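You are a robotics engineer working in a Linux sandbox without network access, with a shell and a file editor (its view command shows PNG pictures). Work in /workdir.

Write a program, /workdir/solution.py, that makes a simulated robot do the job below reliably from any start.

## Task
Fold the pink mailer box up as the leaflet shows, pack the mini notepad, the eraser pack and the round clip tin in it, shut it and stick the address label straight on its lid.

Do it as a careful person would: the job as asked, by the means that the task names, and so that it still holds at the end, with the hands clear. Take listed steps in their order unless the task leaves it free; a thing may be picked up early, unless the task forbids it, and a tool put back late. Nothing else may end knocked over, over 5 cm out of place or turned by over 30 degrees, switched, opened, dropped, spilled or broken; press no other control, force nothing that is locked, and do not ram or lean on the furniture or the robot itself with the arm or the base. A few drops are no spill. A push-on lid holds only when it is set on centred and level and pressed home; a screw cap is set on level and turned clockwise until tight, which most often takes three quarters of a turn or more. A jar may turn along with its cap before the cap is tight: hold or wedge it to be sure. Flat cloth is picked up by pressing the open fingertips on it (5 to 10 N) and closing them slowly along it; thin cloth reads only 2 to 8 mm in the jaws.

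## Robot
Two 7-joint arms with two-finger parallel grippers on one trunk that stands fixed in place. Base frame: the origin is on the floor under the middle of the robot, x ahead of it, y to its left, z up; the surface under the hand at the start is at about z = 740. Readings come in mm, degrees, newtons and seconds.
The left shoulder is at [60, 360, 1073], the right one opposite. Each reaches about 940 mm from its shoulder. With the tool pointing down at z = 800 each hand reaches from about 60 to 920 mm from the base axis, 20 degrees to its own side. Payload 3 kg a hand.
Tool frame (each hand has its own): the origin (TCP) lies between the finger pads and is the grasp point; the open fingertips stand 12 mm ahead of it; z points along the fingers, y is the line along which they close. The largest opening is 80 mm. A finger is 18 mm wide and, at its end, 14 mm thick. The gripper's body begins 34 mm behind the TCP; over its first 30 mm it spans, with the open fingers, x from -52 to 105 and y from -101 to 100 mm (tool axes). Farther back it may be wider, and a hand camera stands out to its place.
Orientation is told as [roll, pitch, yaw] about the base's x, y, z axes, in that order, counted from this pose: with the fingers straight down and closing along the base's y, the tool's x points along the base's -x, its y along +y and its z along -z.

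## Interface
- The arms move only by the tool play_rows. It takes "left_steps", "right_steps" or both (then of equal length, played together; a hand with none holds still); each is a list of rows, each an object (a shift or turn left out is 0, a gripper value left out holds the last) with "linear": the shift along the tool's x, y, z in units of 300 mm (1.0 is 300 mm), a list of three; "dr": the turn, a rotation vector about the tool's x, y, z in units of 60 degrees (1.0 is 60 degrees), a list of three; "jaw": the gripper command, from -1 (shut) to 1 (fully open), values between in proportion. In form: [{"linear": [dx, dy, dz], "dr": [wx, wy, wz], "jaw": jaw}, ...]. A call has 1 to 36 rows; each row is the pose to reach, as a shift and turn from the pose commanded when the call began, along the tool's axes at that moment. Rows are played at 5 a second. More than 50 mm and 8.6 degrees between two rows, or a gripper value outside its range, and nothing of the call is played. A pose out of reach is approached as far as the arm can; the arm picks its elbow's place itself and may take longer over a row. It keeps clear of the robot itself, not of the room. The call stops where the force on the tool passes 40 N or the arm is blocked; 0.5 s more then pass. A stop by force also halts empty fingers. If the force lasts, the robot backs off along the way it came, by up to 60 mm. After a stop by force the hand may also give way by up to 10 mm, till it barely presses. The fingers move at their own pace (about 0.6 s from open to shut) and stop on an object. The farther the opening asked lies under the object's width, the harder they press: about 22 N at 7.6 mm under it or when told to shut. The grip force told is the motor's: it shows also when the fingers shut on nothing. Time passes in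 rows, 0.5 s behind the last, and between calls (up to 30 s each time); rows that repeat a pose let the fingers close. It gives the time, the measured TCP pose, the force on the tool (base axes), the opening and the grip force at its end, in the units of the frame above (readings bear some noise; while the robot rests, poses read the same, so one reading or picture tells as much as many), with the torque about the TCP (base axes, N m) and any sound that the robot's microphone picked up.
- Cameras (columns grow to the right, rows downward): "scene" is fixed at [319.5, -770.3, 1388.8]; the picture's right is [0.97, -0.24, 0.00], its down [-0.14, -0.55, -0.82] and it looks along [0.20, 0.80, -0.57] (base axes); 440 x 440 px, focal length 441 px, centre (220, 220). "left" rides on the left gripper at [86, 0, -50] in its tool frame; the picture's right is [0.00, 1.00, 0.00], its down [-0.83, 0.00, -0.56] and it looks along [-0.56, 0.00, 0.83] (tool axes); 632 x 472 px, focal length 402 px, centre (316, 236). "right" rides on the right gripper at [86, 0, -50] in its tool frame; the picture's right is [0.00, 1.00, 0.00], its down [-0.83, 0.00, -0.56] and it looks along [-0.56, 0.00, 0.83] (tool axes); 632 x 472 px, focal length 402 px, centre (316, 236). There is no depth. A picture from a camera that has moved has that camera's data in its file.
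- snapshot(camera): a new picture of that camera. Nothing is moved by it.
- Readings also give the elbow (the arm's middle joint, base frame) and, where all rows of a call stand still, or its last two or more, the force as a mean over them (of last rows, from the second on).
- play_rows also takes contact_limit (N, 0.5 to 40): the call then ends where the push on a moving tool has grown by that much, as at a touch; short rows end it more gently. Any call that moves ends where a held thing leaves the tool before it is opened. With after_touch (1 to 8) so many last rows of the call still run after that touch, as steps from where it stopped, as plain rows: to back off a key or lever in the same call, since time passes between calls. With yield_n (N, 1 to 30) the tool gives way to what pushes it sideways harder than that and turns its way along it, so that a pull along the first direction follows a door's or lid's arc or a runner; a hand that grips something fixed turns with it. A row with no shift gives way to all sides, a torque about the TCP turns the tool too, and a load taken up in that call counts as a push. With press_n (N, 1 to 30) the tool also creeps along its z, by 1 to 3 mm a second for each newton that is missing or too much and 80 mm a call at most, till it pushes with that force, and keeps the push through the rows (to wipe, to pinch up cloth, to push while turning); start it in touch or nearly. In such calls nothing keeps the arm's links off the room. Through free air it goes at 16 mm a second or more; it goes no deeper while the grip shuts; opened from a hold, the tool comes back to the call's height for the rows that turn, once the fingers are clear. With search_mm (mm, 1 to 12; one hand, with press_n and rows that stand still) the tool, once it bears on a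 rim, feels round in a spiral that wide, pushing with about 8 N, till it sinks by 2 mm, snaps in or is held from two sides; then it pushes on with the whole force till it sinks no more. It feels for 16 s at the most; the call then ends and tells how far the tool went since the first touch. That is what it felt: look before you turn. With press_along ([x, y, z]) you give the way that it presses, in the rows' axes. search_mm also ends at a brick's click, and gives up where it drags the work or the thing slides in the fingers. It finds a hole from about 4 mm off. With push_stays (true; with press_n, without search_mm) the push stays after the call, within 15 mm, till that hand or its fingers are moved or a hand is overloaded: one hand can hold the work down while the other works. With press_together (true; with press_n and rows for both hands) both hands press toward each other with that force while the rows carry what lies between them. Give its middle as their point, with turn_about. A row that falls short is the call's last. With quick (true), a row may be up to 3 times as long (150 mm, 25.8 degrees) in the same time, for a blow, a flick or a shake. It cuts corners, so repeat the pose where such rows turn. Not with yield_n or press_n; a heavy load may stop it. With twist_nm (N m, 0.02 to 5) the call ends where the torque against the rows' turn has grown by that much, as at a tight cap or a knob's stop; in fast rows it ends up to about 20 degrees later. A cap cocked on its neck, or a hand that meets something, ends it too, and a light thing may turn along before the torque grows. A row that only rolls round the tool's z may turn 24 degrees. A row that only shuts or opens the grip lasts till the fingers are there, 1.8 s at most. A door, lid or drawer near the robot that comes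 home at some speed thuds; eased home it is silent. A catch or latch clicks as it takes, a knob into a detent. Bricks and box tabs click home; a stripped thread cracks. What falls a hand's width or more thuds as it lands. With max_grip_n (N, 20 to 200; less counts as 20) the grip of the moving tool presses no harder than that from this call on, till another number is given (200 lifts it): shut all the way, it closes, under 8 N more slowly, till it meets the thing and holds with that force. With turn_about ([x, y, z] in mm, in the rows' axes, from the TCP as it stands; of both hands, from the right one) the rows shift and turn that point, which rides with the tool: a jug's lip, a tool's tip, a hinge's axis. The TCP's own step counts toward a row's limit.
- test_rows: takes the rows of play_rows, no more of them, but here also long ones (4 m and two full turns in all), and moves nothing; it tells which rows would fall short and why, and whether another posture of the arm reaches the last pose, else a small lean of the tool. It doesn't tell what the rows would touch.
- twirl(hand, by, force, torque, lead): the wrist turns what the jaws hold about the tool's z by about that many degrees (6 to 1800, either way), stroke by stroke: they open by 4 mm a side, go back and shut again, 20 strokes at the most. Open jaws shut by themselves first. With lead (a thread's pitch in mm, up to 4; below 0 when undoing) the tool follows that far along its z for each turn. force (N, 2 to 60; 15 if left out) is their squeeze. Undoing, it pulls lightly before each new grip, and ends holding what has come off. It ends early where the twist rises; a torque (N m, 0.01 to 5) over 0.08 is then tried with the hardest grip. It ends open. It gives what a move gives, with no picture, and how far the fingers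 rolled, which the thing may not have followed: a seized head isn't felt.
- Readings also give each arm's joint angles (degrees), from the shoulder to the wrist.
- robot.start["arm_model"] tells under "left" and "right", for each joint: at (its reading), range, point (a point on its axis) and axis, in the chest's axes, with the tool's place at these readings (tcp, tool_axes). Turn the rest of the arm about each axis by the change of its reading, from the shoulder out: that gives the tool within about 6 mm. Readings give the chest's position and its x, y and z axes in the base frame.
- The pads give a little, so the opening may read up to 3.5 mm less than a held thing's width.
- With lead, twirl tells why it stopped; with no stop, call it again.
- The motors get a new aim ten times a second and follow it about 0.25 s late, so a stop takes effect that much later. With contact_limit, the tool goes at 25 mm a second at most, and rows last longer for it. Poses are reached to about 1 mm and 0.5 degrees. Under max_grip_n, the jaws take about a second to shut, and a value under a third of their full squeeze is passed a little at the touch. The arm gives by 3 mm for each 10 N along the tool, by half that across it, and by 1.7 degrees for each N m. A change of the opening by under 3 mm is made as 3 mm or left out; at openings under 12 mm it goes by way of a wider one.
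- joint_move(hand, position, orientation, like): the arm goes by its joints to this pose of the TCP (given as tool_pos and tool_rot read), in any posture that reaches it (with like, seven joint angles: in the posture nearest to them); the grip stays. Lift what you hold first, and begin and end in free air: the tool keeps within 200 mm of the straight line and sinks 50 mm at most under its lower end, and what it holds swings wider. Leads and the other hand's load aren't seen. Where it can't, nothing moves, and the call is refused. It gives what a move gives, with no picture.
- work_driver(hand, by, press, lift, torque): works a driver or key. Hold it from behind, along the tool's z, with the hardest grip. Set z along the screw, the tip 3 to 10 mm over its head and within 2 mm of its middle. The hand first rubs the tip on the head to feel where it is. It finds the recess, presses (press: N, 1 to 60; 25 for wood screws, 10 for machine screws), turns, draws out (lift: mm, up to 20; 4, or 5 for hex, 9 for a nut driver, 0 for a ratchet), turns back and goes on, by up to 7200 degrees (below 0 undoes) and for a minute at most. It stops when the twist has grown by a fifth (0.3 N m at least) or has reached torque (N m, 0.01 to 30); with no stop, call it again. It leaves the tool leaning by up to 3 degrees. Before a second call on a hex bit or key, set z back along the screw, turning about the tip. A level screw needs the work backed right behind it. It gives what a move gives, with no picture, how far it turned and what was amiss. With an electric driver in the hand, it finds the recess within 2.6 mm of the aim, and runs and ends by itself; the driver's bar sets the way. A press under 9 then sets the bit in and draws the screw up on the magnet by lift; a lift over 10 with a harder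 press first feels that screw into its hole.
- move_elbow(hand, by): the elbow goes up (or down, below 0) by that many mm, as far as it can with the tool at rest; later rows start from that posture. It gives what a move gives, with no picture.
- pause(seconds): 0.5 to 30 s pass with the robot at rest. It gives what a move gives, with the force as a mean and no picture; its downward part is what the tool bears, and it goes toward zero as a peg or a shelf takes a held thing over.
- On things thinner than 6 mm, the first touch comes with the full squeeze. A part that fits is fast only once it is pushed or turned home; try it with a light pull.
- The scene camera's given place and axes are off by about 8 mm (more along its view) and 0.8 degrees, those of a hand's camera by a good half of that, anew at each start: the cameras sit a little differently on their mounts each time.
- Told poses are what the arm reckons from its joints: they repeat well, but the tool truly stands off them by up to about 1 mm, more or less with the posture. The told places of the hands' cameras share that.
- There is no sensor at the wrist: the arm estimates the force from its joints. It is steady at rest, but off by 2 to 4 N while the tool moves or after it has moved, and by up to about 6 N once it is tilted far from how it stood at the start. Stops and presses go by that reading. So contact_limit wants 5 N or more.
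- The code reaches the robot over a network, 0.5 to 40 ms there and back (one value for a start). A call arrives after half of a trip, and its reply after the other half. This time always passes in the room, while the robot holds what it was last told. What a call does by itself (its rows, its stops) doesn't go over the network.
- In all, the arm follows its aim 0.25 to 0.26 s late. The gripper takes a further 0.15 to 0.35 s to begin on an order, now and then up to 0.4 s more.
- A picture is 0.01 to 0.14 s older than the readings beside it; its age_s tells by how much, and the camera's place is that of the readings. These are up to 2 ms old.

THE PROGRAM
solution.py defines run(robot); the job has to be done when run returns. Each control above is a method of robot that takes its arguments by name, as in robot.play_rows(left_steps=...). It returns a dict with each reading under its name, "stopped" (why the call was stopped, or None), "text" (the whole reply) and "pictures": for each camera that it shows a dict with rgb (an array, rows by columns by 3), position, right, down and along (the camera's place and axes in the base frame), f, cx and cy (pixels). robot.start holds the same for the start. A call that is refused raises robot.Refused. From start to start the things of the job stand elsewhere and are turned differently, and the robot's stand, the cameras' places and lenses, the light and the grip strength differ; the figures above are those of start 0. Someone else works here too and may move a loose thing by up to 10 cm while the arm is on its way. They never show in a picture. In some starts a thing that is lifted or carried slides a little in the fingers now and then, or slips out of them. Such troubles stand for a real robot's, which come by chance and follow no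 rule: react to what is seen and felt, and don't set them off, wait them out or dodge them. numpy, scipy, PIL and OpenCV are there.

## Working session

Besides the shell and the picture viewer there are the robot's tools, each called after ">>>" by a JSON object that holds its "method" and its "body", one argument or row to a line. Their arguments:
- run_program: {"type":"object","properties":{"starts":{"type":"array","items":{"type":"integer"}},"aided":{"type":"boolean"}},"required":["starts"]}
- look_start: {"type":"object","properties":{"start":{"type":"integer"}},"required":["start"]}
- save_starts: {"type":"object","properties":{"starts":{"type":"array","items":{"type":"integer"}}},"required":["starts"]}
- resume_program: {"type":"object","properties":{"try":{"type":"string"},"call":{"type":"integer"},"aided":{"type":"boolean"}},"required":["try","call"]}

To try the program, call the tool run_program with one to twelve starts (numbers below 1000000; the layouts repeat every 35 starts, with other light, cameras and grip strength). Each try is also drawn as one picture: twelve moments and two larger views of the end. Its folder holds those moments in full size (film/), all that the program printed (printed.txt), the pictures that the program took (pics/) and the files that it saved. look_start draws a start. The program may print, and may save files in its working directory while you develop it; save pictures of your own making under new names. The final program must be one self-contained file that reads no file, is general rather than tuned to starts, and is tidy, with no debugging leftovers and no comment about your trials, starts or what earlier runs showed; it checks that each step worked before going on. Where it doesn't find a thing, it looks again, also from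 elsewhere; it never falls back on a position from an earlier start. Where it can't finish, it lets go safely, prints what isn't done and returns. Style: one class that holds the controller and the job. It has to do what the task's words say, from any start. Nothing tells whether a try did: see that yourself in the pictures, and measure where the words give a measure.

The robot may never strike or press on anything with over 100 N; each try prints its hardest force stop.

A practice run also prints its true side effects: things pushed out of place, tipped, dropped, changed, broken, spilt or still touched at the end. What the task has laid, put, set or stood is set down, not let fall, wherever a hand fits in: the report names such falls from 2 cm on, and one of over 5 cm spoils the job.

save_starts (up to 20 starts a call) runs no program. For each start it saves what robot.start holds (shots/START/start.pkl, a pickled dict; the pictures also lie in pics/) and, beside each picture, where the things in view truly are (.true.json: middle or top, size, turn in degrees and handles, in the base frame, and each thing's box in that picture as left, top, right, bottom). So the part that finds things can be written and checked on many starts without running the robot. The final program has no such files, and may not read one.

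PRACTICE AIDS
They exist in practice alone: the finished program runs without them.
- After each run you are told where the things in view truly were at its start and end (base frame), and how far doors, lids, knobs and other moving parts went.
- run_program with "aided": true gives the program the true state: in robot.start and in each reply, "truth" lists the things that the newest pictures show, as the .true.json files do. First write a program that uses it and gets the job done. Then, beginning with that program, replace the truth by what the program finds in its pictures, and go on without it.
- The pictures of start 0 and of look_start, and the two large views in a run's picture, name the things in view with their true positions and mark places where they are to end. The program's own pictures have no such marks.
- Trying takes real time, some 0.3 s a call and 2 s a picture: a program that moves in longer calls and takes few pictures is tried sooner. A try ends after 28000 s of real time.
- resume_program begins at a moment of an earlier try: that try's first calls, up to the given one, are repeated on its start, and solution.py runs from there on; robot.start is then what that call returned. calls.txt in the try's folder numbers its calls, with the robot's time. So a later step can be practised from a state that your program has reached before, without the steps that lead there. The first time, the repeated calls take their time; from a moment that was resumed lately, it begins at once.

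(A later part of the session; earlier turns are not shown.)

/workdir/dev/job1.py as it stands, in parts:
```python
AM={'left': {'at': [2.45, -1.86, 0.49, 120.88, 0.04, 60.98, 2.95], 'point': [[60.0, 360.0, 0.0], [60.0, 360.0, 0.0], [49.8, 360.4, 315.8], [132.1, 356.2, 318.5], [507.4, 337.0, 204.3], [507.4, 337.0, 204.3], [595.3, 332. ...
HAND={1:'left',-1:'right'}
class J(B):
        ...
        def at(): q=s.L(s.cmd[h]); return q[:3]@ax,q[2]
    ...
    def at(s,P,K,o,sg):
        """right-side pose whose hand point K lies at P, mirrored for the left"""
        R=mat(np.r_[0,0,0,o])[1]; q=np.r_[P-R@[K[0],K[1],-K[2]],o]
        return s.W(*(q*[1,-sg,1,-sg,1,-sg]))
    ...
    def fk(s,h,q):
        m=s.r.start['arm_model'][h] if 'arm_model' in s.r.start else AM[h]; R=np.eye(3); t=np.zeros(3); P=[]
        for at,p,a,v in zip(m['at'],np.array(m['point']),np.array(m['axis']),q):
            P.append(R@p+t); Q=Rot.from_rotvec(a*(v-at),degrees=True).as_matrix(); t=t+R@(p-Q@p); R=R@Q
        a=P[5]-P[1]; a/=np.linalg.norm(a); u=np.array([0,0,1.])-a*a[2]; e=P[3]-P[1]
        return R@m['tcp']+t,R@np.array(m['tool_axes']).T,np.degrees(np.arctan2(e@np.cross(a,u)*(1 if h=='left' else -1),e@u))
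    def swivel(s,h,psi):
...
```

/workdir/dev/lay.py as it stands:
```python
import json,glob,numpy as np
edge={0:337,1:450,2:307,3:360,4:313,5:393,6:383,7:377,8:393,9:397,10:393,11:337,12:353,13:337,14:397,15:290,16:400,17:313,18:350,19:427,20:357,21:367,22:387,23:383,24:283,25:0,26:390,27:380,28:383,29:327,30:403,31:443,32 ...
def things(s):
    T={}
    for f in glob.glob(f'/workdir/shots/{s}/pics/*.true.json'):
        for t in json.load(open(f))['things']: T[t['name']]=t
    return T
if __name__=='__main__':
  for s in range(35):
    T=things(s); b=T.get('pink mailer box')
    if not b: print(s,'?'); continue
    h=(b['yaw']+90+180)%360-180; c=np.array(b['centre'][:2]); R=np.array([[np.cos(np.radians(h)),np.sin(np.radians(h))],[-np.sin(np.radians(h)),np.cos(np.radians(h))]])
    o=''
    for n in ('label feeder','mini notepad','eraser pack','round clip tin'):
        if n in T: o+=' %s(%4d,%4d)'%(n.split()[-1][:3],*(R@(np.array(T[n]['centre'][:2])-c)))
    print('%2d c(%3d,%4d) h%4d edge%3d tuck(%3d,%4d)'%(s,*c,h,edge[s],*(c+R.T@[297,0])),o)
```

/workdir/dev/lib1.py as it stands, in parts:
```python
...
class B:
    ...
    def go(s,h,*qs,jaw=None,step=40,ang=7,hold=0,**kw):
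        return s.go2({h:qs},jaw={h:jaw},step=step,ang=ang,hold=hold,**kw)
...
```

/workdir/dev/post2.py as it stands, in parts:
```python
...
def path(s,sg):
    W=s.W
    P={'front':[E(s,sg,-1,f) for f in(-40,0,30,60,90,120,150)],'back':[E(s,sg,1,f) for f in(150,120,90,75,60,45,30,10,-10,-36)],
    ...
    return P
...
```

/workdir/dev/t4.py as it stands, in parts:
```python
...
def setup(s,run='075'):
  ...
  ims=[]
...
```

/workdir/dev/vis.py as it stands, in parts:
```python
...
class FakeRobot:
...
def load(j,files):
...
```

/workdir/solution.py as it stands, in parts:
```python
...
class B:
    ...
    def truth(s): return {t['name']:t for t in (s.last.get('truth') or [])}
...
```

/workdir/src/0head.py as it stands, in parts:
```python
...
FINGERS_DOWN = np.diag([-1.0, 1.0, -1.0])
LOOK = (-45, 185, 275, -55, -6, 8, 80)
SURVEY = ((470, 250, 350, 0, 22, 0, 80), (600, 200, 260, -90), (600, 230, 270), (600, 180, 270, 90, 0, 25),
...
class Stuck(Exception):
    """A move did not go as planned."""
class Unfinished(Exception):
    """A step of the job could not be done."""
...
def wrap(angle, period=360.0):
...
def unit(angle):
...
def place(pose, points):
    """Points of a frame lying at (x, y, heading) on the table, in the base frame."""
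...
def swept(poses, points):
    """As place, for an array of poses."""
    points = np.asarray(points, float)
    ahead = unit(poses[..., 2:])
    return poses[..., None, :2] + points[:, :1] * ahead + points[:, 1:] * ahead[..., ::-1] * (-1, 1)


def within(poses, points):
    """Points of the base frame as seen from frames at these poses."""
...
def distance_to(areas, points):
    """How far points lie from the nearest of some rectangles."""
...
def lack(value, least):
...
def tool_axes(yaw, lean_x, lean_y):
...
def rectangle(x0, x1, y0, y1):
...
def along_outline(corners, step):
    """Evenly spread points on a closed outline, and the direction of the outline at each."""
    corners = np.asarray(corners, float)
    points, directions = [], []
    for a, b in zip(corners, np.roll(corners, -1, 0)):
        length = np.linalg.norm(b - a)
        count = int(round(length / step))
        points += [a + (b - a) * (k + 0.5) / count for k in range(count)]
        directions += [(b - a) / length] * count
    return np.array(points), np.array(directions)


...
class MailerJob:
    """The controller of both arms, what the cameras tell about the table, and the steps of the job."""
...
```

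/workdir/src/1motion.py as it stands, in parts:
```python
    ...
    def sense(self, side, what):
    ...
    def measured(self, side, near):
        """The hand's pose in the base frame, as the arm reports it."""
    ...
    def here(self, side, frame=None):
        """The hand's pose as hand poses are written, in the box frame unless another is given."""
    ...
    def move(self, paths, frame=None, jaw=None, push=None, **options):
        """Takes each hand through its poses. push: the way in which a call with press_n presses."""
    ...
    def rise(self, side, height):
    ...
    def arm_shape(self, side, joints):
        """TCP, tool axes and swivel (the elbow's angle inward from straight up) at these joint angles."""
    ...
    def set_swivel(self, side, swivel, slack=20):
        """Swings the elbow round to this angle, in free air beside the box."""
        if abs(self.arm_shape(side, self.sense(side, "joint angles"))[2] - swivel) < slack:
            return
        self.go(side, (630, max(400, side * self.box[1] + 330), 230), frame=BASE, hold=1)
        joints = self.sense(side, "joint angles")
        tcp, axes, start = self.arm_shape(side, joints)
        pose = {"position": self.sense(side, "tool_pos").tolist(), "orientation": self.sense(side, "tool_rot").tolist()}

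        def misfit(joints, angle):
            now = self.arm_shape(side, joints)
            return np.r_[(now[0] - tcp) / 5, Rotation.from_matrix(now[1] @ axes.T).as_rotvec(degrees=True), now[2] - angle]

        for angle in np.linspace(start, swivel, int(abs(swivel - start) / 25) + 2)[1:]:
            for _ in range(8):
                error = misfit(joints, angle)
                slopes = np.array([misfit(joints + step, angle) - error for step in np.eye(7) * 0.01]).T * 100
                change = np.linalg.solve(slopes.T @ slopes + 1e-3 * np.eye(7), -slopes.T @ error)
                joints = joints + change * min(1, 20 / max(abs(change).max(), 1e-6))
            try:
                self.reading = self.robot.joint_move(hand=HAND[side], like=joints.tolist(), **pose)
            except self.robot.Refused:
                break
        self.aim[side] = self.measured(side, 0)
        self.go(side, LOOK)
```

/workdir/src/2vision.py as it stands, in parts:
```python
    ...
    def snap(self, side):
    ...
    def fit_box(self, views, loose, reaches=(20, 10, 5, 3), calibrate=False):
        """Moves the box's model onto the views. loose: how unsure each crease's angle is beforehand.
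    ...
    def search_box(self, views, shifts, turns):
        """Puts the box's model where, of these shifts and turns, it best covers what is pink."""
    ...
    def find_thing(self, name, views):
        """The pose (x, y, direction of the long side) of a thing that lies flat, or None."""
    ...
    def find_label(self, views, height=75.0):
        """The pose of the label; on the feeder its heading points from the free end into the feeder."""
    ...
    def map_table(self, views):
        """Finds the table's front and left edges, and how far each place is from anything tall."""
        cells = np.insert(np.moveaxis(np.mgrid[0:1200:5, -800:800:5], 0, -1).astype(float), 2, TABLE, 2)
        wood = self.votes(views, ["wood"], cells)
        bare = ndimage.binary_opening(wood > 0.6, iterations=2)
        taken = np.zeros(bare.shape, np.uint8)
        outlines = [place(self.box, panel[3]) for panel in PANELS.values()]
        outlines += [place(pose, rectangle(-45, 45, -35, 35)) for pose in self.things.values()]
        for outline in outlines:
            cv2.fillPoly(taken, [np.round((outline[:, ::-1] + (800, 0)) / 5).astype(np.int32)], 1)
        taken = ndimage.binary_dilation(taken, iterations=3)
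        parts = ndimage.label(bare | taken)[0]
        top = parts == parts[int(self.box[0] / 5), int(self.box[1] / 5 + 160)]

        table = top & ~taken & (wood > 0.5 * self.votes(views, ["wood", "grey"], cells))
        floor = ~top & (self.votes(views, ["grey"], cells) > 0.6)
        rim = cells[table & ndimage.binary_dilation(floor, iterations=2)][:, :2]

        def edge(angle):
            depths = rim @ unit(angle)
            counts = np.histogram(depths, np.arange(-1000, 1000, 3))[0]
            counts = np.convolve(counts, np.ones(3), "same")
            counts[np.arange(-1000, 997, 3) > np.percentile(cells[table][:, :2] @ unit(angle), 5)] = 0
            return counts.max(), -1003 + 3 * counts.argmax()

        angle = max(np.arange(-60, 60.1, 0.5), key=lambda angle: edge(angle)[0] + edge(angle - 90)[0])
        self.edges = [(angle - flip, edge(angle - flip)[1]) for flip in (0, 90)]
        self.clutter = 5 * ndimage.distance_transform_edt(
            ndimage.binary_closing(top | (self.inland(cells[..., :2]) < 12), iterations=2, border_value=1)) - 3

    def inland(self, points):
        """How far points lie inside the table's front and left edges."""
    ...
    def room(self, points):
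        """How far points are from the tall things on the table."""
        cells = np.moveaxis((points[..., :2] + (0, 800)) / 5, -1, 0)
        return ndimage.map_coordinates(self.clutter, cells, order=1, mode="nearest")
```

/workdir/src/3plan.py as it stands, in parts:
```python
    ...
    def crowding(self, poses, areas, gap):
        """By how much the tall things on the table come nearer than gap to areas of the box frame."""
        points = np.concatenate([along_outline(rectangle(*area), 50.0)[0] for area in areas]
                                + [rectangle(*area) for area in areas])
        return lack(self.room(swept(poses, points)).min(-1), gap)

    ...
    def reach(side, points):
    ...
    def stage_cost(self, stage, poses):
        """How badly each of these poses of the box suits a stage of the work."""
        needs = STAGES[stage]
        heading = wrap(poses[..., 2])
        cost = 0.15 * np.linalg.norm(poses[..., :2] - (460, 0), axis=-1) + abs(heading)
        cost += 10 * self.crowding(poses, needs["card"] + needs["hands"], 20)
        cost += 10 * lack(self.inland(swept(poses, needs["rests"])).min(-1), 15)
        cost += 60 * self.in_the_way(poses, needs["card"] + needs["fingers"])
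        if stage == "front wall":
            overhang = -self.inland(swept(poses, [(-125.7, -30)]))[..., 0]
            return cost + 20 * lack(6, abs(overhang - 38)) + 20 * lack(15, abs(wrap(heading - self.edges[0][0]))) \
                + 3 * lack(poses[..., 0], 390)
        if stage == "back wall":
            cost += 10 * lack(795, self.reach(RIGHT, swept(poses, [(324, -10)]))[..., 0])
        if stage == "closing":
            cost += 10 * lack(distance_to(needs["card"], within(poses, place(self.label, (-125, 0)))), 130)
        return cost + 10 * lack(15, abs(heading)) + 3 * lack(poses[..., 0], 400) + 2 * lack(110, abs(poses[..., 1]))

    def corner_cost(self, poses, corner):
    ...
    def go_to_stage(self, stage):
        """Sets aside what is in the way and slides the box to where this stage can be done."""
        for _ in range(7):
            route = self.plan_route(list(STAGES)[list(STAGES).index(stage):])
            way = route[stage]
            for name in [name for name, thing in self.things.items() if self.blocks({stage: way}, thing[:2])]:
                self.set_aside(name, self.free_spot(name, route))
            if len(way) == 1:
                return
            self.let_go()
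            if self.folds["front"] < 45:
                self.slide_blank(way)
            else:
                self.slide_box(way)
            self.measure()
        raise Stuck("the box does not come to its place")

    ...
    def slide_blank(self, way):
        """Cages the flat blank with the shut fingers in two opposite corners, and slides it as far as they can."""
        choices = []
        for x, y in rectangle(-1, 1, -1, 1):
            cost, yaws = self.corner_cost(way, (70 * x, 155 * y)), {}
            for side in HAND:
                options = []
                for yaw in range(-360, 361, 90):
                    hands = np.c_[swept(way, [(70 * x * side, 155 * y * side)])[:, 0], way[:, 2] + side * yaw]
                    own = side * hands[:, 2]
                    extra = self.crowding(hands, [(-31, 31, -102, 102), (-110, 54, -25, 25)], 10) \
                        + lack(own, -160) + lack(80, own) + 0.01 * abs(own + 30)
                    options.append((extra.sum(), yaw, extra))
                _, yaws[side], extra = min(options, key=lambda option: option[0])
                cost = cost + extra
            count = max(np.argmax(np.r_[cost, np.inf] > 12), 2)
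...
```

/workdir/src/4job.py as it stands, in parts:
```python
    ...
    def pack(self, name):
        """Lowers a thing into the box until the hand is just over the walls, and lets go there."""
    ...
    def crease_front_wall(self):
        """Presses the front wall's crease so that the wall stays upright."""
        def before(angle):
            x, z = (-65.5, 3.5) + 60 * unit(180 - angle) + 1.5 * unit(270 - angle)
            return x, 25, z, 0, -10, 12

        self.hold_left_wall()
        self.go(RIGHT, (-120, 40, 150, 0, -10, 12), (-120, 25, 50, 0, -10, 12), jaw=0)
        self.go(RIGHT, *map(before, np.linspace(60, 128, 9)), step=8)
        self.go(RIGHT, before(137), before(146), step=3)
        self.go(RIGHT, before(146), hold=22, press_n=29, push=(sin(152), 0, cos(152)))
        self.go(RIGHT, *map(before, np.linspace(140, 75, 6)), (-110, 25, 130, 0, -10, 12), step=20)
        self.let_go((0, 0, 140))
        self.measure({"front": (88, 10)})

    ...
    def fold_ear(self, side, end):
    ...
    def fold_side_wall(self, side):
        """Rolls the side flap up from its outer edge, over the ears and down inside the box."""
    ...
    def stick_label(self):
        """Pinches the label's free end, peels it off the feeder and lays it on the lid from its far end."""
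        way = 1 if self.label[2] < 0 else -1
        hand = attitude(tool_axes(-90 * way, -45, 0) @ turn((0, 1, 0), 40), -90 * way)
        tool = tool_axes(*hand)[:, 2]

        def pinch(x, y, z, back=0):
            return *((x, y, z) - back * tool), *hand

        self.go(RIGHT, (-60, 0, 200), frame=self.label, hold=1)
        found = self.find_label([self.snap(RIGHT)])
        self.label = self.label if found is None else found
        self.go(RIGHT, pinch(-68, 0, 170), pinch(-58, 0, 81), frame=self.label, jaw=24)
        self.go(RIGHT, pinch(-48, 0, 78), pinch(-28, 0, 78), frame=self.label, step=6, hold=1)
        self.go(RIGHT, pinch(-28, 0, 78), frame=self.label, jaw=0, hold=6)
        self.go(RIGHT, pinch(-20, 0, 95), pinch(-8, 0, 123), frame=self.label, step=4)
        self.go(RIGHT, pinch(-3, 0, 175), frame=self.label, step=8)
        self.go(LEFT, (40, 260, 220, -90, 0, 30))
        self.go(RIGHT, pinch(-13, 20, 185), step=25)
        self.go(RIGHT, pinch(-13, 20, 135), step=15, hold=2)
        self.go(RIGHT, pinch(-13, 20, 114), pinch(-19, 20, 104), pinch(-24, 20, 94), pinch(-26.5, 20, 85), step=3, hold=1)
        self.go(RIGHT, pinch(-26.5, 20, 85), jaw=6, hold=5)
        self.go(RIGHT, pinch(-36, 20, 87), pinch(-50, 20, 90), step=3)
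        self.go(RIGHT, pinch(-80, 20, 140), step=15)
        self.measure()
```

```bash
cd /workdir && python - <<'E'
p='src/4job.py'; s=open(p).read()
s=s.replace('''        tool = tool_axes(*hand)[:, 2]

        def pinch(x, y, z, back=0):
            return *((x, y, z) - back * tool), *hand
''','''
        def pinch(x, y, z):
            return x, y, z, *hand
''')
open(p,'w').write(s)
E
cat > src/5work.py <<'E'

    # ------------------------------------------------------------------ looking and checking

    def survey(self):
        """Finds the blank, the three things, the label and the free part of the table."""
        views = []
        for shift in (0, -90, 90):
            for pose in SURVEY:
                self.move({side: [np.add(pose, np.eye(len(pose))[1] * shift * side)] for side in HAND},
                          frame=BASE, step=45, swing=8, hold=1)
                views += [self.snap(side) for side in HAND]
            self.box = np.array([560.0, -30.0, 0.0])
            self.search_box(views, np.arange(-260, 261, 20), np.arange(0, 360, 10))
            self.search_box(views, np.arange(-18, 19, 6), np.arange(-9, 10, 3))
            found = self.fit_box(views, {}, calibrate=True)[0] > 0.7
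            self.things = {name: self.find_thing(name, views) for name in THINGS}
            self.label = self.find_label(views)
            if found and all(pose is not None for pose in [self.label, *self.things.values()]):
                self.map_table(views)
                return
        raise Unfinished("not everything for the job is to be seen")

    def fit(self, views, loose=None):
        self.fit_box(views, loose or {})

    def measure(self, expected=None):
        """Looks at the box with the free hands. expected: for creases that have moved, (angle, how unsure)."""
        expected = expected or {}
        self.folds.update({name: float(angle) for name, (angle, _) in expected.items()})
        sides = [side for side in HAND if side != self.holder]
        frame = self.box if abs(self.box[2]) < 35 else np.r_[place(self.box, (60, 0)), 0]
        self.move({side: [LOOK] for side in sides}, frame=frame, hold=1)
        self.fit([self.snap(side) for side in sides], {name: unsure for name, (_, unsure) in expected.items()})

    def is_packed(self, name):
        return distance_to([(-45, 45, -75, 75)], within(self.box, self.things[name][:2])) == 0

    def back_off(self):
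        """Opens the fingers where they are and takes both hands up and away."""
        self.holder = None
        for side in HAND:
            try:
                self.aim[side] = self.measured(side, self.aim[side][3])
                self.go(side, self.here(side), jaw=min(self.sense(side, "width") + 20, 80), hold=3)
                self.rise(side, 275)
            except Stuck:
                pass

    def achieve(self, what, action, done, stage=None, tries=3):
        """Does a step, and does it again while it has not worked."""
        for _ in range(tries):
            try:
                if stage:
                    self.go_to_stage(stage)
                action()
            except Stuck as trouble:
                print(f"{what}: {trouble}")
                self.back_off()
                self.measure()
            if done():
                return
        raise Unfinished(what)

    def steps(self):
        """The job's steps in their order: what, how, the check, and the stage whose place the box must be at."""
        folds = self.folds
        yield "raise the front wall", self.fold_front_wall, lambda: folds["front"] > 12, "front wall"
        yield "fold the front wall", self.fold_front_wall, lambda: folds["front"] > 50, None
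        yield "raise the lid", self.raise_lid, lambda: folds["back"] > 8, "back wall"
        yield "fold the back wall", self.fold_back_wall, lambda: folds["back"] > 78, None
        yield "crease the front wall", self.crease_front_wall, lambda: folds["front"] > 78, None
        for side in (RIGHT, LEFT):
            name = HAND[side]
            for end in EAR_PATHS:
                yield (f"fold the {name} {end} ear", lambda: self.fold_ear(side, end),
                       lambda: folds[f"{name} {end} ear"] > 60, f"{name} side" if end == "front" else None)
            yield f"fold the {name} wall", lambda: self.fold_side_wall(side), \
                lambda: folds[name + " ridge"] + folds[name + " inner wall"] > 170, None
        yield "make room for packing", lambda: [self.set_swivel(side, 0) for side in (LEFT, RIGHT)], lambda: True, "closing"
        for name in PACKING:
            yield f"pack the {name}", lambda: self.pack(name), lambda: self.is_packed(name), None
        yield "fold the lid's flaps", self.fold_lid_flaps, lambda: min(folds["left wing"], folds["right wing"], folds["tuck"]) > 55, None
        yield "shut the lid", self.shut_lid, lambda: folds["lid"] > 80, None
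        yield "stick the label on", self.stick_label, lambda: True, None

    def work(self):
        try:
            self.survey()
            for step in self.steps():
                self.achieve(*step)
        except (Unfinished, Stuck, self.robot.Refused) as trouble:
            self.back_off()
            print(f"Not done: {trouble}")
E
cat > src/9run.py <<'E'


def run(robot):
    MailerJob(robot).work()
E
grep -h '"name"' -o shots/0/pics/*.true.json | head -1; python - <<'E'
import pickle
L=pickle.load(open('/workdir/runs/073_start0/log.pkl','rb'))
for t in L[-1]['truth']:
    if t['name'] in('pink mailer box','address label','round clip tin','pink mailer box lid','pink mailer box tuck flap'): print(t)
print([t['name'] for t in L[-1]['truth']])
import sys; sys.path.insert(0,'/workdir/dev')
from lay import things
print(list(things(0)))
E
```

```text
"name"
{'name': 'pink mailer box', 'centre': [443.0, -12.0, 741.0], 'size': [186.0, 113.0, 3.0], 'yaw': -97.0, 'tilt': 0, 'foot_top_z': [740.0, 743.0]}
{'name': 'address label', 'centre': [442.0, -32.0, 812.0], 'size': [64.0, 80.0, 0.0], 'yaw': -97.0, 'tilt': 3, 'foot_top_z': [810.0, 813.0]}
{'name': 'pink mailer box tuck flap', 'centre': [390.0, -6.0, 777.0], 'handles': [[390.0, -6.0, 754.0]], 'moves': 'turns', 'axis': [-0.12, -0.99, 0.0], 'pivot': [389.0, -6.0, 808.0], 'now': 89.5, 'shut_open': [90.0, 0.0]}
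{'name': 'pink mailer box lid', 'centre': [444.0, -12.0, 809.0], 'moves': 'turns', 'axis': [-0.12, -0.99, 0.0], 'pivot': [498.0, -19.0, 810.0], 'now': 90.2, 'shut_open': [90.0, 0.0]}
['pink mailer box', 'address label', 'pink mailer box tuck flap', 'pink mailer box front wall', 'pink mailer box lid', 'pink mailer box right wall top', 'pink mailer box right front ear', 'pink mailer box right lid wing', 'pink mailer box right inner wall', 'pink mailer box right outer wall', 'pink mailer box left wall top', 'pink mailer box left front ear', 'pink mailer box left lid wing', 'pink mailer box left inner wall', 'pink mailer box back wall', 'pink mailer box left outer wall']
['pink mailer box', 'mini notepad', 'pink mailer box inside', 'eraser pack', 'round clip tin', 'address label', 'pink mailer box right lid wing', 'pink mailer box right back ear', 'pink mailer box lid', 'pink mailer box right outer wall', 'pink mailer box back wall', 'pink mailer box right wall top', 'label feeder', 'pink mailer box right inner wall', 'pink mailer box tuck flap', 'pink mailer box right front ear']
```

```bash
cd /workdir && cat > dev/devjob.py <<'E'


# ---- development wrapper
import sys as _sys, pickle as _pickle, base64 as _b64, zlib as _zlib, traceback as _tb, time as _time
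fm = lambda v: '[' + ' '.join('%.0f' % x if abs(x) > 20 or abs(x) < .25 else '%.1f' % x for x in v) + ']'
def tname(n):
    return 'pink mailer box ' + {'front': 'front wall', 'back': 'back wall', 'tuck': 'tuck flap'}.get(n, n.replace('t wall', 't outer wall').replace('ridge', 'wall top').replace('wing', 'lid wing'))
short = lambda n: ''.join(w[0] for w in n.split()) + ('g' if 'wing' in n else '')
TN = {'notepad': 'mini notepad', 'eraser pack': 'eraser pack', 'tin': 'round clip tin', 'label': 'address label'}
class Proxy:
    def __init__(s, r): s._r = r; s.n = 0; s.pics = 0; s.truth = {}; s.fresh = {}; s.Refused = r.Refused; s.start = dict(r.start); s.start.setdefault('arm_model', AM); s.t = r.start.get('t', 0)
    def __getattr__(s, k):
        def f(**a):
            s.n += 1; r = getattr(s._r, k)(**a); s.t = r.get('t', s.t)
            s.fresh = {t['name']: t for t in r.get('truth') or []}; s.truth.update(s.fresh); return r
        return f
KEEP = 'box folds camera_error wood things label edges clutter holder aim'.split()
class Dev(MailerJob):
    def __init__(s, robot):
        super().__init__(Proxy(robot)); s.logf = open('log.txt', 'w'); s.k = 0; s.fits = []; s.first = 0; s.states = {}
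        if STATE:
            d = _pickle.loads(_zlib.decompress(_b64.b64decode(STATE))); s.first = d.pop('k'); s.robot.n = d.pop('n'); s.__dict__.update(d)
    def log(s, *a): print('%.0f' % s.robot.t, *a, file=s.logf, flush=True)
    def say(s, *a): print('%.0f' % s.robot.t, *a); s.log('##', *a)
    def tbox(s):
        t = s.robot.truth.get('pink mailer box'); return t and np.r_[t['centre'][:2], wrap(t['yaw'] + 90)]
    def angles(s, T):
        o = ['%s=%.0f' % (short(n), T[tname(n)]['now']) for n in s.folds if tname(n) in T and abs(T[tname(n)]['now']) > 1.5]
        if 'pink mailer box' in T: o.append('box' + fm(s.tbox()) + ('t%d' % T['pink mailer box']['tilt'] if T['pink mailer box']['tilt'] else ''))
        for n, m in TN.items():
            if m in T and (n == 'label' and s.folds['lid'] > 45 or n != 'label' and T[m]['centre'][2] > 749):
                o.append(n[:3] + fm(np.r_[within(s.tbox(), np.array(T[m]['centre'][:2])), T[m]['centre'][2] - 740, wrap(T[m]['yaw'] + 90 - s.tbox()[2], 180), T[m]['tilt']]))
        return ' '.join(o)
    def follow(s, paths, *a, **k):
        f = _sys._getframe(1)
        while f.f_code.co_name in ('move', 'go', 'follow', 'carry', 'push', 'visit', 'hold_down', 'rise'): f = f.f_back
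        told = 'STUCK'
        try:
            told = super().follow(paths, *a, **k); return told
        finally:
            ex = [l[:150].replace('stopped in row', 'row').replace('; the commanded pose', '|').split('|')[0] for l in (told if told != 'STUCK' else s.reading['text']).split('\n') if any(w in l for w in ('stopped', 'reach', 'leant', 'heard', 'meet'))]
            s.log('#%d %s:%d' % (s.robot.n, f.f_code.co_name, f.f_lineno), *['%s%s F%s w%.0f s%.0f' % (HAND[h][0], fm(s.here(h)), fm(np.round(s.sense(h, 'wrist_force'))), s.sense(h, 'width'), s.arm_shape(h, s.sense(h, 'joint angles'))[2]) for h in paths], s.angles(s.robot.fresh), *ex)
            for l in ex:
                if 'as much' not in l and 'click' not in l: print('  !', f.f_code.co_name, f.f_lineno, l)
    def snap(s, side):
        v = super().snap(side); v['n'] = s.robot.n; v['truth'] = s.robot.fresh; return v
    def fit(s, views, loose=None):
        rec = dict(n=[(v['n'], v['name'], v['position']) for v in views], box=s.box.copy(), folds=dict(s.folds), loose=dict(loose or {}), err=s.camera_error, wood=s.wood, k=s.k, things=dict(s.things), holder=s.holder)
        T = {}
        for v in views: T.update(v['truth'])
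        if MODE != 'truth': super().fit(views, loose)
        if T and any(tname(n) not in T for n in loose or {}) or T and 'pink mailer box' not in T:
            s.robot.snapshot(camera='scene'); T.update(s.robot.fresh)
        rec['truth'] = T; s.fits.append(rec); _pickle.dump(s.fits, open('fits.pkl', 'wb'))
        if T and MODE == 'truth':
            s.box = s.tbox(); s.folds.update({n: T[tname(n)]['now'] for n in s.folds if tname(n) in T})
            s.things.update({n: np.r_[T[m]['centre'][:2], T[m]['yaw'] + 90] for n, m in TN.items() if m in T and n != 'label'})
        if MODE == 'truth': s.log('fit', s.angles(T))
        else: s.log('fit', fm(s.box), *['%s=%.0f' % (short(n), s.folds[n]) for n in loose or {}], '| true', s.angles(T), '| err', fm(wrap(s.box - s.tbox())) if T else '')
        s.T = T
    def survey(s):
        if not STATE: super().survey(); s.say('survey', fm(s.box), fm(np.ravel(s.edges)), fm(s.label))
    def plan_route(s, stages):
        r = super().plan_route(stages); s.log('route', *[k[0] + fm(w[-1]) + str(len(w)) for k, w in list(r.items())[::-1]]); return r
    def achieve(s, what, action, done, *a, **k):
        s.k += 1
        if s.k < s.first: return
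        if s.k > LAST: raise Unfinished('(dev stop)')
        s.states[s.k] = _zlib.compress(_pickle.dumps(dict({n: getattr(s, n) for n in KEEP if hasattr(s, n)}, k=s.k, n=s.robot.n))); _pickle.dump(s.states, open('states.pkl', 'wb'))
        s.log('== step', s.k, what); s.tries = 0; s.T = {}
        def act(): s.tries += 1; action()
        try: super().achieve(what, act, done, *a, **k)
        finally:
            s.log('== end', s.k, s.angles(s.T))
            if s.tries != 1: print('  step', s.k, what, 'tries', s.tries)
    def back_off(s):
        if s.k <= LAST: s.robot.snapshot(camera='scene'); super().back_off()
def run(robot):
    j = Dev(robot)
    try: j.work()
    except Exception: print(_tb.format_exc()[-900:])
    print('end t=%.0f step %d' % (j.robot.t, j.k))
E
cat > dev/build.py <<'E'
"""build.py final | truth|vision [last_step] [run step]"""
import sys,glob,pickle,base64,zlib,py_compile
src=lambda pat:''.join(open(f).read() for f in sorted(glob.glob('/workdir/src/'+pat)))
a=sys.argv[1:]
if a[0]=='final': s=src('*.py')
else:
    st=''
    if len(a)>2:
        raw=pickle.load(open(f'/workdir/runs/{a[2]}/states.pkl','rb'))[int(a[3])]; st=base64.b64encode(raw).decode()
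        print('resume at call',pickle.loads(zlib.decompress(raw))['n'])
    s=src('[0-8]*.py')+f"\nMODE={a[0]!r}; LAST={a[1] if len(a)>1 else 99}; STATE={st!r}\n"+open('/workdir/dev/job1.py').readline()+open('/workdir/dev/devjob.py').read()
open('/workdir/solution.py','w').write(s); py_compile.compile('/workdir/solution.py',doraise=True)
E
cat > dev/dry.py <<'E'
from vis import *
import t4,arm,time,sys,inspect
class Fake:
    class Refused(Exception): pass
    def __init__(s):
        s.start=dict(FakeRobot.start); s.r=dict(s.start); s.t=0; s.psi={'left':0,'right':0}; s.worst={}
        s.q={h:np.array(s.r[h+'_joint angles']) for h in s.psi}
    def play_rows(s,**k):
        for h in('left','right'):
            if h+'_steps' not in k: continue
            R=Rotation.from_euler('xyz',s.r[h+'_tool_rot'],degrees=True).as_matrix()@FINGERS_DOWN; p=np.array(s.r[h+'_tool_pos']); a=np.zeros(3); b=Rotation.identity()
            assert len(k[h+'_steps'])<=36
            for row in k[h+'_steps']:
                d=np.array(row['linear'])*300; r=Rotation.from_rotvec(np.array(row['dr'])*60,degrees=True)
                assert np.linalg.norm(d-a)<=50 and (r*b.inv()).magnitude()<np.radians(8.6); a,b=d,r
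                if 'jaw' in row: s.r[h+'_width']=max((row['jaw']+1)*40,50 if s.who() in('pick_up',) else 3)
                if KIN: s.q[h],e=arm.iks(h,p+R@d,R@r.as_matrix(),s.psi[h],s.q[h],4)
            s.r[h+'_tool_pos']=p+R@d; s.r[h+'_tool_rot']=Rotation.from_matrix(R@r.as_matrix()@FINGERS_DOWN).as_euler('xyz',degrees=True)
            s.q[h],e=arm.iks(h,p+R@d,R@r.as_matrix(),s.psi[h],s.q[h]); s.r[h+'_joint angles']=s.q[h]
            lo,hi=np.array(arm.AM[h]['range']).T; m=np.minimum(s.q[h]-lo,hi-s.q[h]); w=(m.min() if e<1 else -99,m.argmin()+1,inspect.stack()[3].lineno); key=s.who()+'.'+h[0]
            if w<s.worst.get(key,(3,)): s.worst[key]=w
            n=len(k[h+'_steps'])
        s.t+=n/5+.5
        return dict(s.r,text='click as much as was asked',stopped=None)
    def who(s):
        f=sys._getframe(2)
        while f.f_code.co_name in ('move','go','follow','carry','push','visit','hold_down','rise','who','play_rows'): f=f.f_back
        return f.f_code.co_name
    def joint_move(s,hand,like,**k):
        s.q[hand]=np.array(like); s.psi[hand]=arm.swivel(hand,arm.fk(hand,like)[2]); s.r[hand+'_joint angles']=like; s.t+=2; return dict(s.r)
class Dry(MailerJob):
    def snap(s,side): return None
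    def fit(s,v,l=None): pass
    def find_thing(s,n,v): return s.things[n].copy()
    def find_label(s,v,height=75): return s.label
    def survey(s): pass
    def plan_route(s,st):
        t=time.time(); r=super().plan_route(st); print('  route %.1fs'%(time.time()-t),*[k[0]+str(w[-1].round())+str(len(w)) for k,w in list(r.items())[::-1]]) if len(r[st[0]])>1 else 0; return r
    def set_aside(s,n,spot): print('  park',n,s.things[n][:2],spot); super().set_aside(n,spot)
    def slide(s,h,w): print('  slide',h if len(h)>1 else '',w[-1]) if len(h)>1 else 0; super().slide(h,w)
KIN=1
for st in map(int,sys.argv[1:]):
    j0,V,sh=t4.setup(st); f=Fake(); j=Dry(f)
    for k in 'box things label edges clutter'.split(): setattr(j,k,getattr(j0,k))
    print(st,j.box,np.ravel(j.edges)); j.work(); print('  t=%.0f'%f.t,{k:'%.0f/j%d'%v[:2] for k,v in f.worst.items()})
E
time python dev/dry.py 0 2>&1 | tail -20 | cut -c1-400
```

```text
0 [460.5  -8.3 -10.2] [   0.5  344.   -89.5 -394. ]
  route 6.1s f[431. -68. -10.]6 b[431. -68. -10.]1 r[431. -68. -10.]1 l[431. -68. -10.]1 c[431. -68. -10.]1
  park tin [407.5 235.1] [570. 290.]
  slide {1: (67.5, 157.2, 1.6, 0, 0, 0, 0), -1: (-67.5, 157.2, 1.6, 0, 0, 0, 0)} [430.5 -68.3 -10.2]
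  t=718 {'slide_blank.r': '2/j4', 'crease_front_wall.r': '-43/j7', 'fold_ear.r': '3/j4', 'straighten_walls.r': '-1/j4', 'pack.l': '-1/j7', 'let_go.r': '1/j4'}
real	0m53.098s
user	0m40.484s
sys	0m12.678s
```

```bash
cd /workdir && cat > dev/dry2.py <<'E'
import sys; A=sys.argv[1:]; sys.argv=sys.argv[:1]
from dry import *
import dry
j0,V,sh=t4.setup(0); print(arm.AM['right']['range'])
for b in eval(A[0]):
    f=Fake(); j=Dry(f)
    for k in 'box things label edges clutter'.split(): setattr(j,k,getattr(j0,k))
    j.box=np.array(b,float); j.go_to_stage=lambda s:0; j.things={n:np.array([600.,300,0]) for n in THINGS}; j.pack=lambda n:0; j.is_packed=lambda n:1
    j.work(); print(b,{k:'%.0f/j%d'%v[:2] for k,v in f.worst.items()})
E
time python dev/dry2.py "[(400,0,0),(400,-70,0),(400,70,0),(440,-70,-10),(460,0,0),(460,-110,0),(460,110,0),(520,0,15),(520,0,-15),(560,0,0)]" 2>&1 | cut -c1-330
```

```text
[[-164.0, 164.0], [-99.0, 99.0], [-164.0, 164.0], [6.0, 174.0], [-164.0, 164.0], [-33.0, 179.0], [-209.0, 119.0]]
(400, 0, 0) {'crease_front_wall.r': '-31/j7'}
(400, -70, 0) {'crease_front_wall.r': '-1/j4', 'straighten_walls.r': '1/j4'}
(400, 70, 0) {'crease_front_wall.r': '-5/j7', 'straighten_walls.l': '1/j4'}
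(440, -70, -10) {'crease_front_wall.r': '-40/j7', 'straighten_walls.r': '1/j4'}
(460, 0, 0) {'crease_front_wall.r': '-99/j4'}
(460, -110, 0) {}
(460, 110, 0) {'raise_lid.r': '-99/j2', 'touch_table.r': '-99/j2', 'measure.r': '-100/j4', 'fold_back_wall.r': '-99/j2'}
(520, 0, 15) {'raise_lid.r': '-99/j2', 'touch_table.r': '-99/j2', 'measure.r': '-90/j4', 'fold_back_wall.r': '-99/j3', 'crease_front_wall.r': '-104/j4', 'set_swivel.r': '-90/j4', 'fold_ear.r': '-103/j4', 'straighten_walls.r': '-95/j4', 'fold_side_wall.r': '-82/j4', 'latch.r': '-84/j4', 'hold_ridge.r': '-83/j4', 'let_go.r': '-86/
(520, 0, -15) {'raise_lid.r': '-99/j2', 'touch_table.r': '-99/j2'}
(560, 0, 0) {'raise_lid.r': '-99/j2', 'touch_table.r': '-99/j2', 'measure.r': '-99/j2', 'fold_back_wall.r': '-99/j3', 'crease_front_wall.r': '-98/j4', 'set_swivel.r': '-93/j4', 'fold_ear.r': '-102/j4', 'straighten_walls.r': '-100/j4', 'fold_side_wall.r': '-89/j4', 'latch.r': '-86/j4', 'hold_ridge.r': '-81/j4', 'let_go.r': '-92/j
real	2m6.093s
user	2m4.998s
sys	0m1.244s
```

```bash
cd /workdir && python - <<'E'
p='src/3plan.py'; s=open(p).read()
s=s.replace('''        return cost + 10 * lack(15, abs(heading)) + 3 * lack(poses[..., 0], 400) + 2 * lack(110, abs(poses[..., 1]))
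''','''        for side in HAND:
            cost += 3 * lack(self.reach(side, swept(poses, [(-100, 130 * side)]))[..., 0], 345)
        return cost + 10 * lack(15, abs(heading))
''')
s=s.replace("rectangle(*area), 50.0)","rectangle(*area), 70.0)")
open(p,'w').write(s)
p='src/0head.py'; s=open(p).read()
s=s.replace("LOOK = (-45, 185, 275, -55, -6, 8, 80)","LOOK = (-25, 185, 275, -60, -5, 9, 80)")
s=s.replace("        count = int(round(length / step))\n","        count = max(int(round(length / step)), 1)\n")
s=s.replace('''    points = np.asarray(points, float)
    ahead = unit(poses[..., 2:])
    return poses[..., None, :2] + points[:, :1] * ahead + points[:, 1:] * ahead[..., ::-1] * (-1, 1)
''','''    ahead = unit(poses[..., 2])
    frames = np.stack([ahead, ahead[..., ::-1] * (-1, 1), poses[..., :2]], -2)
    return np.insert(np.asarray(points, np.float32), 2, 1, 1) @ frames.astype(np.float32)
''')
open(p,'w').write(s)
p='src/2vision.py'; s=open(p).read()
s=s.replace('''        cells = np.moveaxis((points[..., :2] + (0, 800)) / 5, -1, 0)
        return ndimage.map_coordinates(self.clutter, cells, order=1, mode="nearest")
''','''        rows, columns = (points[..., 0] / 5 + 0.5).astype(np.int16), (points[..., 1] / 5 + 160.5).astype(np.int16)
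        return self.clutter[rows.clip(0, 239), columns.clip(0, 319)]
''')
open(p,'w').write(s)
E
time python dev/dry.py 0 25 19 24 20 32 2>&1 | cut -c1-260; python dev/t4.py >/dev/null
```

```text
0 [460.5  -8.3 -10.2] [   0.5  344.   -89.5 -394. ]
  route 1.6s f[431. -56.   5.]8 b[431. -56.   5.]1 r[451. -20. -15.]7 l[451. -20. -15.]1 c[451. -20. -15.]1
  park tin [407.5 235.1] [610. 300.]
  slide {1: (67.5, 157.2, 1.6, 0, 0, 0, 0), -1: (-67.5, 157.2, 1.6, 0, 0, 0, 0)} [430.5 -56.3   4.8]
  route 1.6s f[431.  -8.  -0.]5 b[431.  -8.  -0.]1 r[431.  -8.   5.]2 l[431.  -8.   5.]1 c[431.  -8.   5.]1
  slide {1: (67.5, 157.2, 1.6, 0, 0, 0, 0), -1: (-67.5, 157.2, 1.6, 0, 0, 0, 0)} [430.5  -8.3  -0.2]
  route 0.9s r[431.  -8.   5.]2 l[431.  -8.   5.]1 c[431.  -8.   5.]1
  t=755 {'crease_front_wall.r': '-99/j4', 'pack.l': '-7/j7'}
25 [584.9 -21.4  27.9] [ 44.5 245.  -45.5  95. ]
  route 1.2s f[ 575. -105.   33.]8 b[505. -57. -12.]10 r[545.   3.  18.]7 l[585. -93.   8.]9 c[585. -93.   8.]1
  slide {1: (72.5, 152.2, 1.6, -90, 0, 0, 0), -1: (-67.5, 157.2, 1.6, 0, 0, 0, 0)} [ 574.9 -105.4   32.9]
  route 0.9s b[505. -57. -12.]10 r[545.   3.  18.]7 l[585. -93.   8.]9 c[585. -93.   8.]1
  route 0.7s r[545.   3.  18.]7 l[585. -93.   8.]9 c[585. -93.   8.]1
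  route 0.3s l[585. -93.   8.]9 c[585. -93.   8.]1
  t=759 {'fold_front_wall.r': '-49/j7', 'crease_front_wall.r': '-99/j6', 'fold_ear.r': '-123/j5', 'measure.r': '-101/j3', 'straighten_walls.r': '-105/j5', 'fold_side_wall.r': '-103/j5', 'touch_table.r': '-89/j5', 'latch.r': '-91/j3', 'set_swivel.r': '-93/j3', 
19 [578.5 -87.4 -14.3] [   0.  443.  -90. -298.]
  route 1.0s f[ 528. -123.  -14.]6 b[ 528. -123.  -14.]1 r[508. -63.   1.]6 l[508. -63.   1.]1 c[508. -63.   1.]1
  slide {1: (67.5, 157.2, 1.6, 0, 0, 0, 0), -1: (-67.5, 157.2, 1.6, 0, 0, 0, 0)} [ 528.5 -123.4  -14.3]
  route 0.6s r[508. -63.   1.]6 l[508. -63.   1.]1 c[508. -63.   1.]1
  t=724 {'crease_front_wall.r': '-99/j4'}
24 [541.8 -47.8 130.4] [   0.  293.  -90. -403.]
  route 4.3s f[382. -36.   5.]26 b[382. -36.   5.]1 r[582. -48.  10.]21 l[532. -12.  -5.]6 c[532. -12.  -5.]1
  slide {1: (72.5, -152.2, 1.6, -90, 0, 0, 0), -1: (-72.5, -152.2, 1.6, 90, 0, 0, 0)} [531.8 -59.8 120.4]
  route 4.1s f[382. -36.   5.]24 b[382. -36.   5.]1 r[582. -48.  10.]21 l[532. -12.  -5.]6 c[532. -12.  -5.]1
  slide {1: (72.5, -152.2, 1.6, -90, 0, 0, 0), -1: (-67.5, -157.2, 1.6, 0, 0, 0, 0)} [521.8 -71.8 115.4]
  route 4.6s f[382. -36.   5.]23 b[382. -36.   5.]1 r[582. -48.  10.]21 l[532. -12.  -5.]6 c[532. -12.  -5.]1
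  slide {1: (72.5, -152.2, 1.6, -90, 0, 0, 0), -1: (-67.5, -157.2, 1.6, 0, 0, 0, 0)} [521.8 -71.8 110.4]
  route 5.3s f[382. -36.   5.]22 b[382. -36.   5.]1 r[582. -48.  10.]21 l[532. -12.  -5.]6 c[532. -12.  -5.]1
  slide {1: (72.5, -152.2, 1.6, -90, 0, 0, 0), -1: (-67.5, -157.2, 1.6, 0, 0, 0, 0)} [511.8 -71.8 105.4]
  route 3.8s f[382. -36.   5.]21 b[382. -36.   5.]1 r[582. -48.  10.]21 l[532. -12.  -5.]6 c[532. -12.  -5.]1
  slide {1: (72.5, -152.2, 1.6, -90, 0, 0, 0), -1: (-67.5, -157.2, 1.6, 0, 0, 0, 0)} [491.8 -71.8  85.4]
  route 5.1s f[382. -36.   5.]17 b[382. -36.   5.]1 r[582. -48.  10.]21 l[532. -12.  -5.]6 c[532. -12.  -5.]1
  slide {1: (72.5, 152.2, 1.6, -90, 0, 0, 0), -1: (-72.5, 152.2, 1.6, 90, 0, 0, 0)} [461.8 -71.8  45.4]
  route 1.3s f[382. -36.   5.]9 b[382. -36.   5.]1 r[582. -48.  10.]21 l[532. -12.  -5.]6 c[532. -12.  -5.]1
  slide {1: (-72.5, 152.2, 1.6, -90, 0, 0, 0), -1: (67.5, 157.2, 1.6, 0, 0, 0, 0)} [381.8 -35.8   5.4]
raise the front wall: the box does not come to its place
  route 0.7s r[582. -48.  10.]21 l[532. -12.  -5.]6 c[532. -12.  -5.]1
  route 0.5s l[532. -12.  -5.]6 c[532. -12.  -5.]1
  t=836 {'crease_front_wall.r': '1/j4', 'pack.l': '0/j4', 'locate.l': '0/j4', 'pick_up.l': '2/j4', 'stick_label.r': '-7/j5'}
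20 [ 506.7 -132.7   24.3] [   0.  347.  -90. -352.]
  route 1.2s f[437. -61.  -1.]11 b[437. -61.  -1.]1 r[ 707. -157.   -6.]28 l[487. -73.  -1.]28 c[487. -73.  -1.]1
  park notepad [390.3 202.2] [400. 250.]
  park tin [572.  142.1] [750. 210.]
  slide {1: (-67.5, 157.2, 1.6, 0, 0, 0, 0), -1: (67.5, 157.2, 1.6, 0, 0, 0, 0)} [436.7 -60.7  -0.7]
  route 0.6s r[457.  35. -16.]9 l[477. -37.  -1.]7 c[477. -37.  -1.]1
  route 0.4s l[477. -37.  -1.]7 c[477. -37.  -1.]1
  t=777 {}
32 [571.  -12.5 -15.3] [   0.  443.  -90. -403.]
  route 1.2s f[531.  -1.  -0.]5 b[481.  -1. -10.]6 r[491. 119.  -0.]11 l[511.  11.   5.]10 c[511.  11.   5.]1
  slide {1: (67.5, 157.2, 1.6, 0, 0, 0, 0), -1: (-67.5, 157.2, 1.6, 0, 0, 0, 0)} [531.   -0.5  -0.3]
  route 0.8s b[481.  -1. -10.]6 r[491. 119.  -0.]11 l[511.  11.   5.]10 c[511.  11.   5.]1
  route 0.6s r[491. 119.  -0.]11 l[511.  11.   5.]10 c[511.  11.   5.]1
  park tin [552.2 314.1] [710. 210.]
  route 0.4s l[511.  35.  -0.]8 c[511.  35.  -0.]1
  t=783 {'crease_front_wall.r': '-2/j7', 'pack.l': '-230/j5', 'locate.l': '-196/j3', 'pick_up.l': '-210/j5', 'measure.l': '-196/j3', 'pinch_wing.l': '-196/j3', 'release_wing.l': '-196/j3', 'press_ridge.l': '-196/j3', 'let_go.l': '-196/j3', 'fold_lid_flaps.l': 
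real	3m48.092s
user	3m38.672s
sys	0m13.213s
[ WARN:0@52.995] global loadsave.cpp:1063 imwrite_ Unsupported depth image for selected encoder is fallbacked to CV_8U.
```

View /workdir/view/a.png

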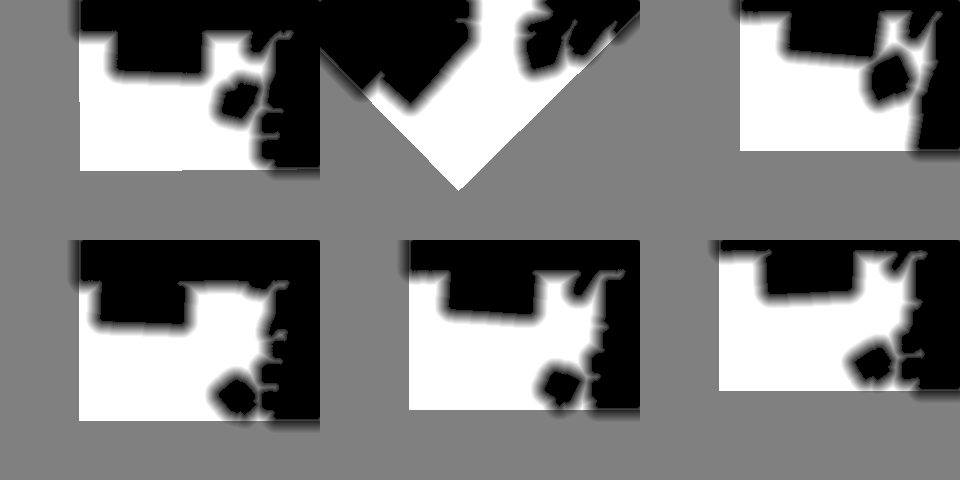

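```bash
cd /workdir && python - <<'E'
p='src/3plan.py'; s=open(p).read()
s=s.replace('''cost += 10 * self.crowding(poses, needs["card"] + needs["hands"], 20)''','''cost += 8 * self.crowding(poses, needs["card"] + needs["hands"], 10) + 2 * lack(570, poses[..., 0])''')
s=s.replace('''            self.measure()
        raise Stuck("the box does not come''','''            self.measure()
            if np.linalg.norm(wrap(self.box - way[-1]) * (1, 0.5, 1.5)) < 7:
                return
        raise Stuck("the box does not come''').replace("for _ in range(7):\n            route","for _ in range(8):\n            route")
s=s.replace('''                    extra = self.crowding(hands, [(-31, 31, -102, 102), (-110, 54, -25, 25)], 10) \\
                        + lack(own, -160) + lack(80, own) + 0.01 * abs(own + 30)
                    options.append((extra.sum(), yaw, extra))
                _, yaws[side], extra = min(options, key=lambda option: option[0])
                cost = cost + extra
            count = max(np.argmax(np.r_[cost, np.inf] > 12), 2)
            choices.append((cost[:count].max() - 3 * count, count, x, y, yaws))
        _, count, x, y, yaws = min(choices, key=lambda choice: choice[0])
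''','''                    extra = self.crowding(hands, [(-31, 31, -102, 102), (-110, 54, -25, 25)], 5) \\
                        + lack(own, -160) + lack(80, own) + 0.01 * abs(own + 30)
                    options.append((merit(extra), yaw, extra))
                _, yaws[side], extra = min(options, key=lambda option: option[0])
                cost = cost + extra
            choices.append((merit(cost), x, y, yaws))
        (_, count), x, y, yaws = min(choices, key=lambda choice: choice[0])
''').replace('''as far as they can."""
        choices = []
''','''as far as they can."""
        def merit(cost):
            count = max(np.argmax(np.r_[cost, np.inf] > 10), 2)
            return cost[:count].max() - 3 * count, count

        choices = []
''')
open(p,'w').write(s)
p='src/4job.py'; s=open(p).read()
s=s.replace("self.go(RIGHT, (-120, 40, 150, 0, -10, 12), (-120, 25, 50","self.go(RIGHT, (-70, 40, 250, 0, 0, 12), (-115, 30, 120, 0, -5, 12), (-120, 25, 50")
open(p,'w').write(s)
E
sed -i 's/^KIN=1/KIN=0/' dev/dry.py; python dev/dry.py 24 20 2>&1 | cut -c1-170; python dev/build.py truth
```

```text
24 [541.8 -47.8 130.4] [   0.  293.  -90. -403.]
  route 4.2s f[392.  12. -15.]30 b[392.  12. -15.]1 r[562. -36.  10.]18 l[552. -24.   0.]3 c[552. -24.   0.]1
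  slide {1: (72.5, -152.2, 1.6, -90, 0, 0, 0), -1: (-67.5, -157.2, 1.6, 0, 0, 0, 0)} [511.8 -71.8  85.4]
  route 3.3s f[392.  12. -15.]21 b[392.  12. -15.]1 r[562. -36.  10.]18 l[552. -24.   0.]3 c[552. -24.   0.]1
  slide {1: (72.5, 152.2, 1.6, -90, 0, 0, 0), -1: (-67.5, 157.2, 1.6, 0, 0, 0, 0)} [391.8  12.2 -14.6]
  route 0.4s r[562. -36.  10.]18 l[552. -24.   0.]3 c[552. -24.   0.]1
  route 0.3s l[552. -24.   0.]3 c[552. -24.   0.]1
  t=764 {'crease_front_wall.r': '-28/j7', 'pack.l': '0/j4', 'locate.l': '0/j4', 'pick_up.l': '2/j4', 'stick_label.r': '2/j4'}
20 [ 506.7 -132.7   24.3] [   0.  347.  -90. -352.]
  route 0.7s f[437. -85.   4.]11 b[437. -85.   4.]1 r[467. -85.   4.]4 l[467. -85.   4.]1 c[467. -85.   4.]1
  park notepad [390.3 202.2] [510. 250.]
  park tin [572.  142.1] [750. 210.]
  slide {1: (-67.5, 157.2, 1.6, 0, 0, 0, 0), -1: (67.5, 157.2, 1.6, 0, 0, 0, 0)} [436.7 -84.7   4.3]
  route 0.5s b[447. -49.   4.]4 r[447. -49.   4.]1 l[447. -49.   4.]1 c[447. -49.   4.]1
  t=763 {}
```

```bash
cd /workdir && python - <<'E'
p='src/2vision.py'; s=open(p).read()
s=s.replace('''        self.clutter = 5 * ndimage.distance_transform_edt(
            ndimage.binary_closing(top | (self.inland(cells[..., :2]) < 12), iterations=2, border_value=1)) - 3
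''','''        free = ndimage.binary_closing(top | (self.inland(cells[..., :2]) < 12), iterations=2, border_value=1)
        self.clutter = 5 * ndimage.distance_transform_edt(free) - 15 * ndimage.distance_transform_edt(~free)
''')
open(p,'w').write(s)
E
python dev/dry.py 24 20 2>&1 | cut -c1-170 | grep -v slide; python dev/build.py truth
```

```text
24 [541.8 -47.8 130.4] [   0.  293.  -90. -403.]
  route 5.4s f[392.  12. -15.]30 b[392.  12. -15.]1 r[562. -36.  10.]18 l[552. -24.   0.]3 c[552. -24.   0.]1
  route 3.3s f[392.  12. -15.]23 b[392.  12. -15.]1 r[562. -36.  10.]18 l[552. -24.   0.]3 c[552. -24.   0.]1
  route 0.7s f[392.  12. -15.]5 b[392.  12. -15.]1 r[562. -36.  10.]18 l[552. -24.   0.]3 c[552. -24.   0.]1
  route 0.4s r[562. -36.  10.]18 l[552. -24.   0.]3 c[552. -24.   0.]1
  route 0.5s l[552. -24.   0.]3 c[552. -24.   0.]1
20 [ 506.7 -132.7   24.3] [   0.  347.  -90. -352.]
  route 0.7s f[437. -85.   4.]10 b[437. -85.   4.]1 r[547. -97.  -6.]12 l[547. -97.  -6.]1 c[547. -97.  -6.]1
  park notepad [390.3 202.2] [400. 240.]
  park tin [572.  142.1] [500. 290.]
  route 0.5s b[447. -49.   4.]4 r[547. -97.  -6.]12 l[547. -97.  -6.]1 c[547. -97.  -6.]1
  route 0.4s r[547. -97.  -6.]12 l[547. -97.  -6.]1 c[547. -97.  -6.]1
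  t=773 {}
```

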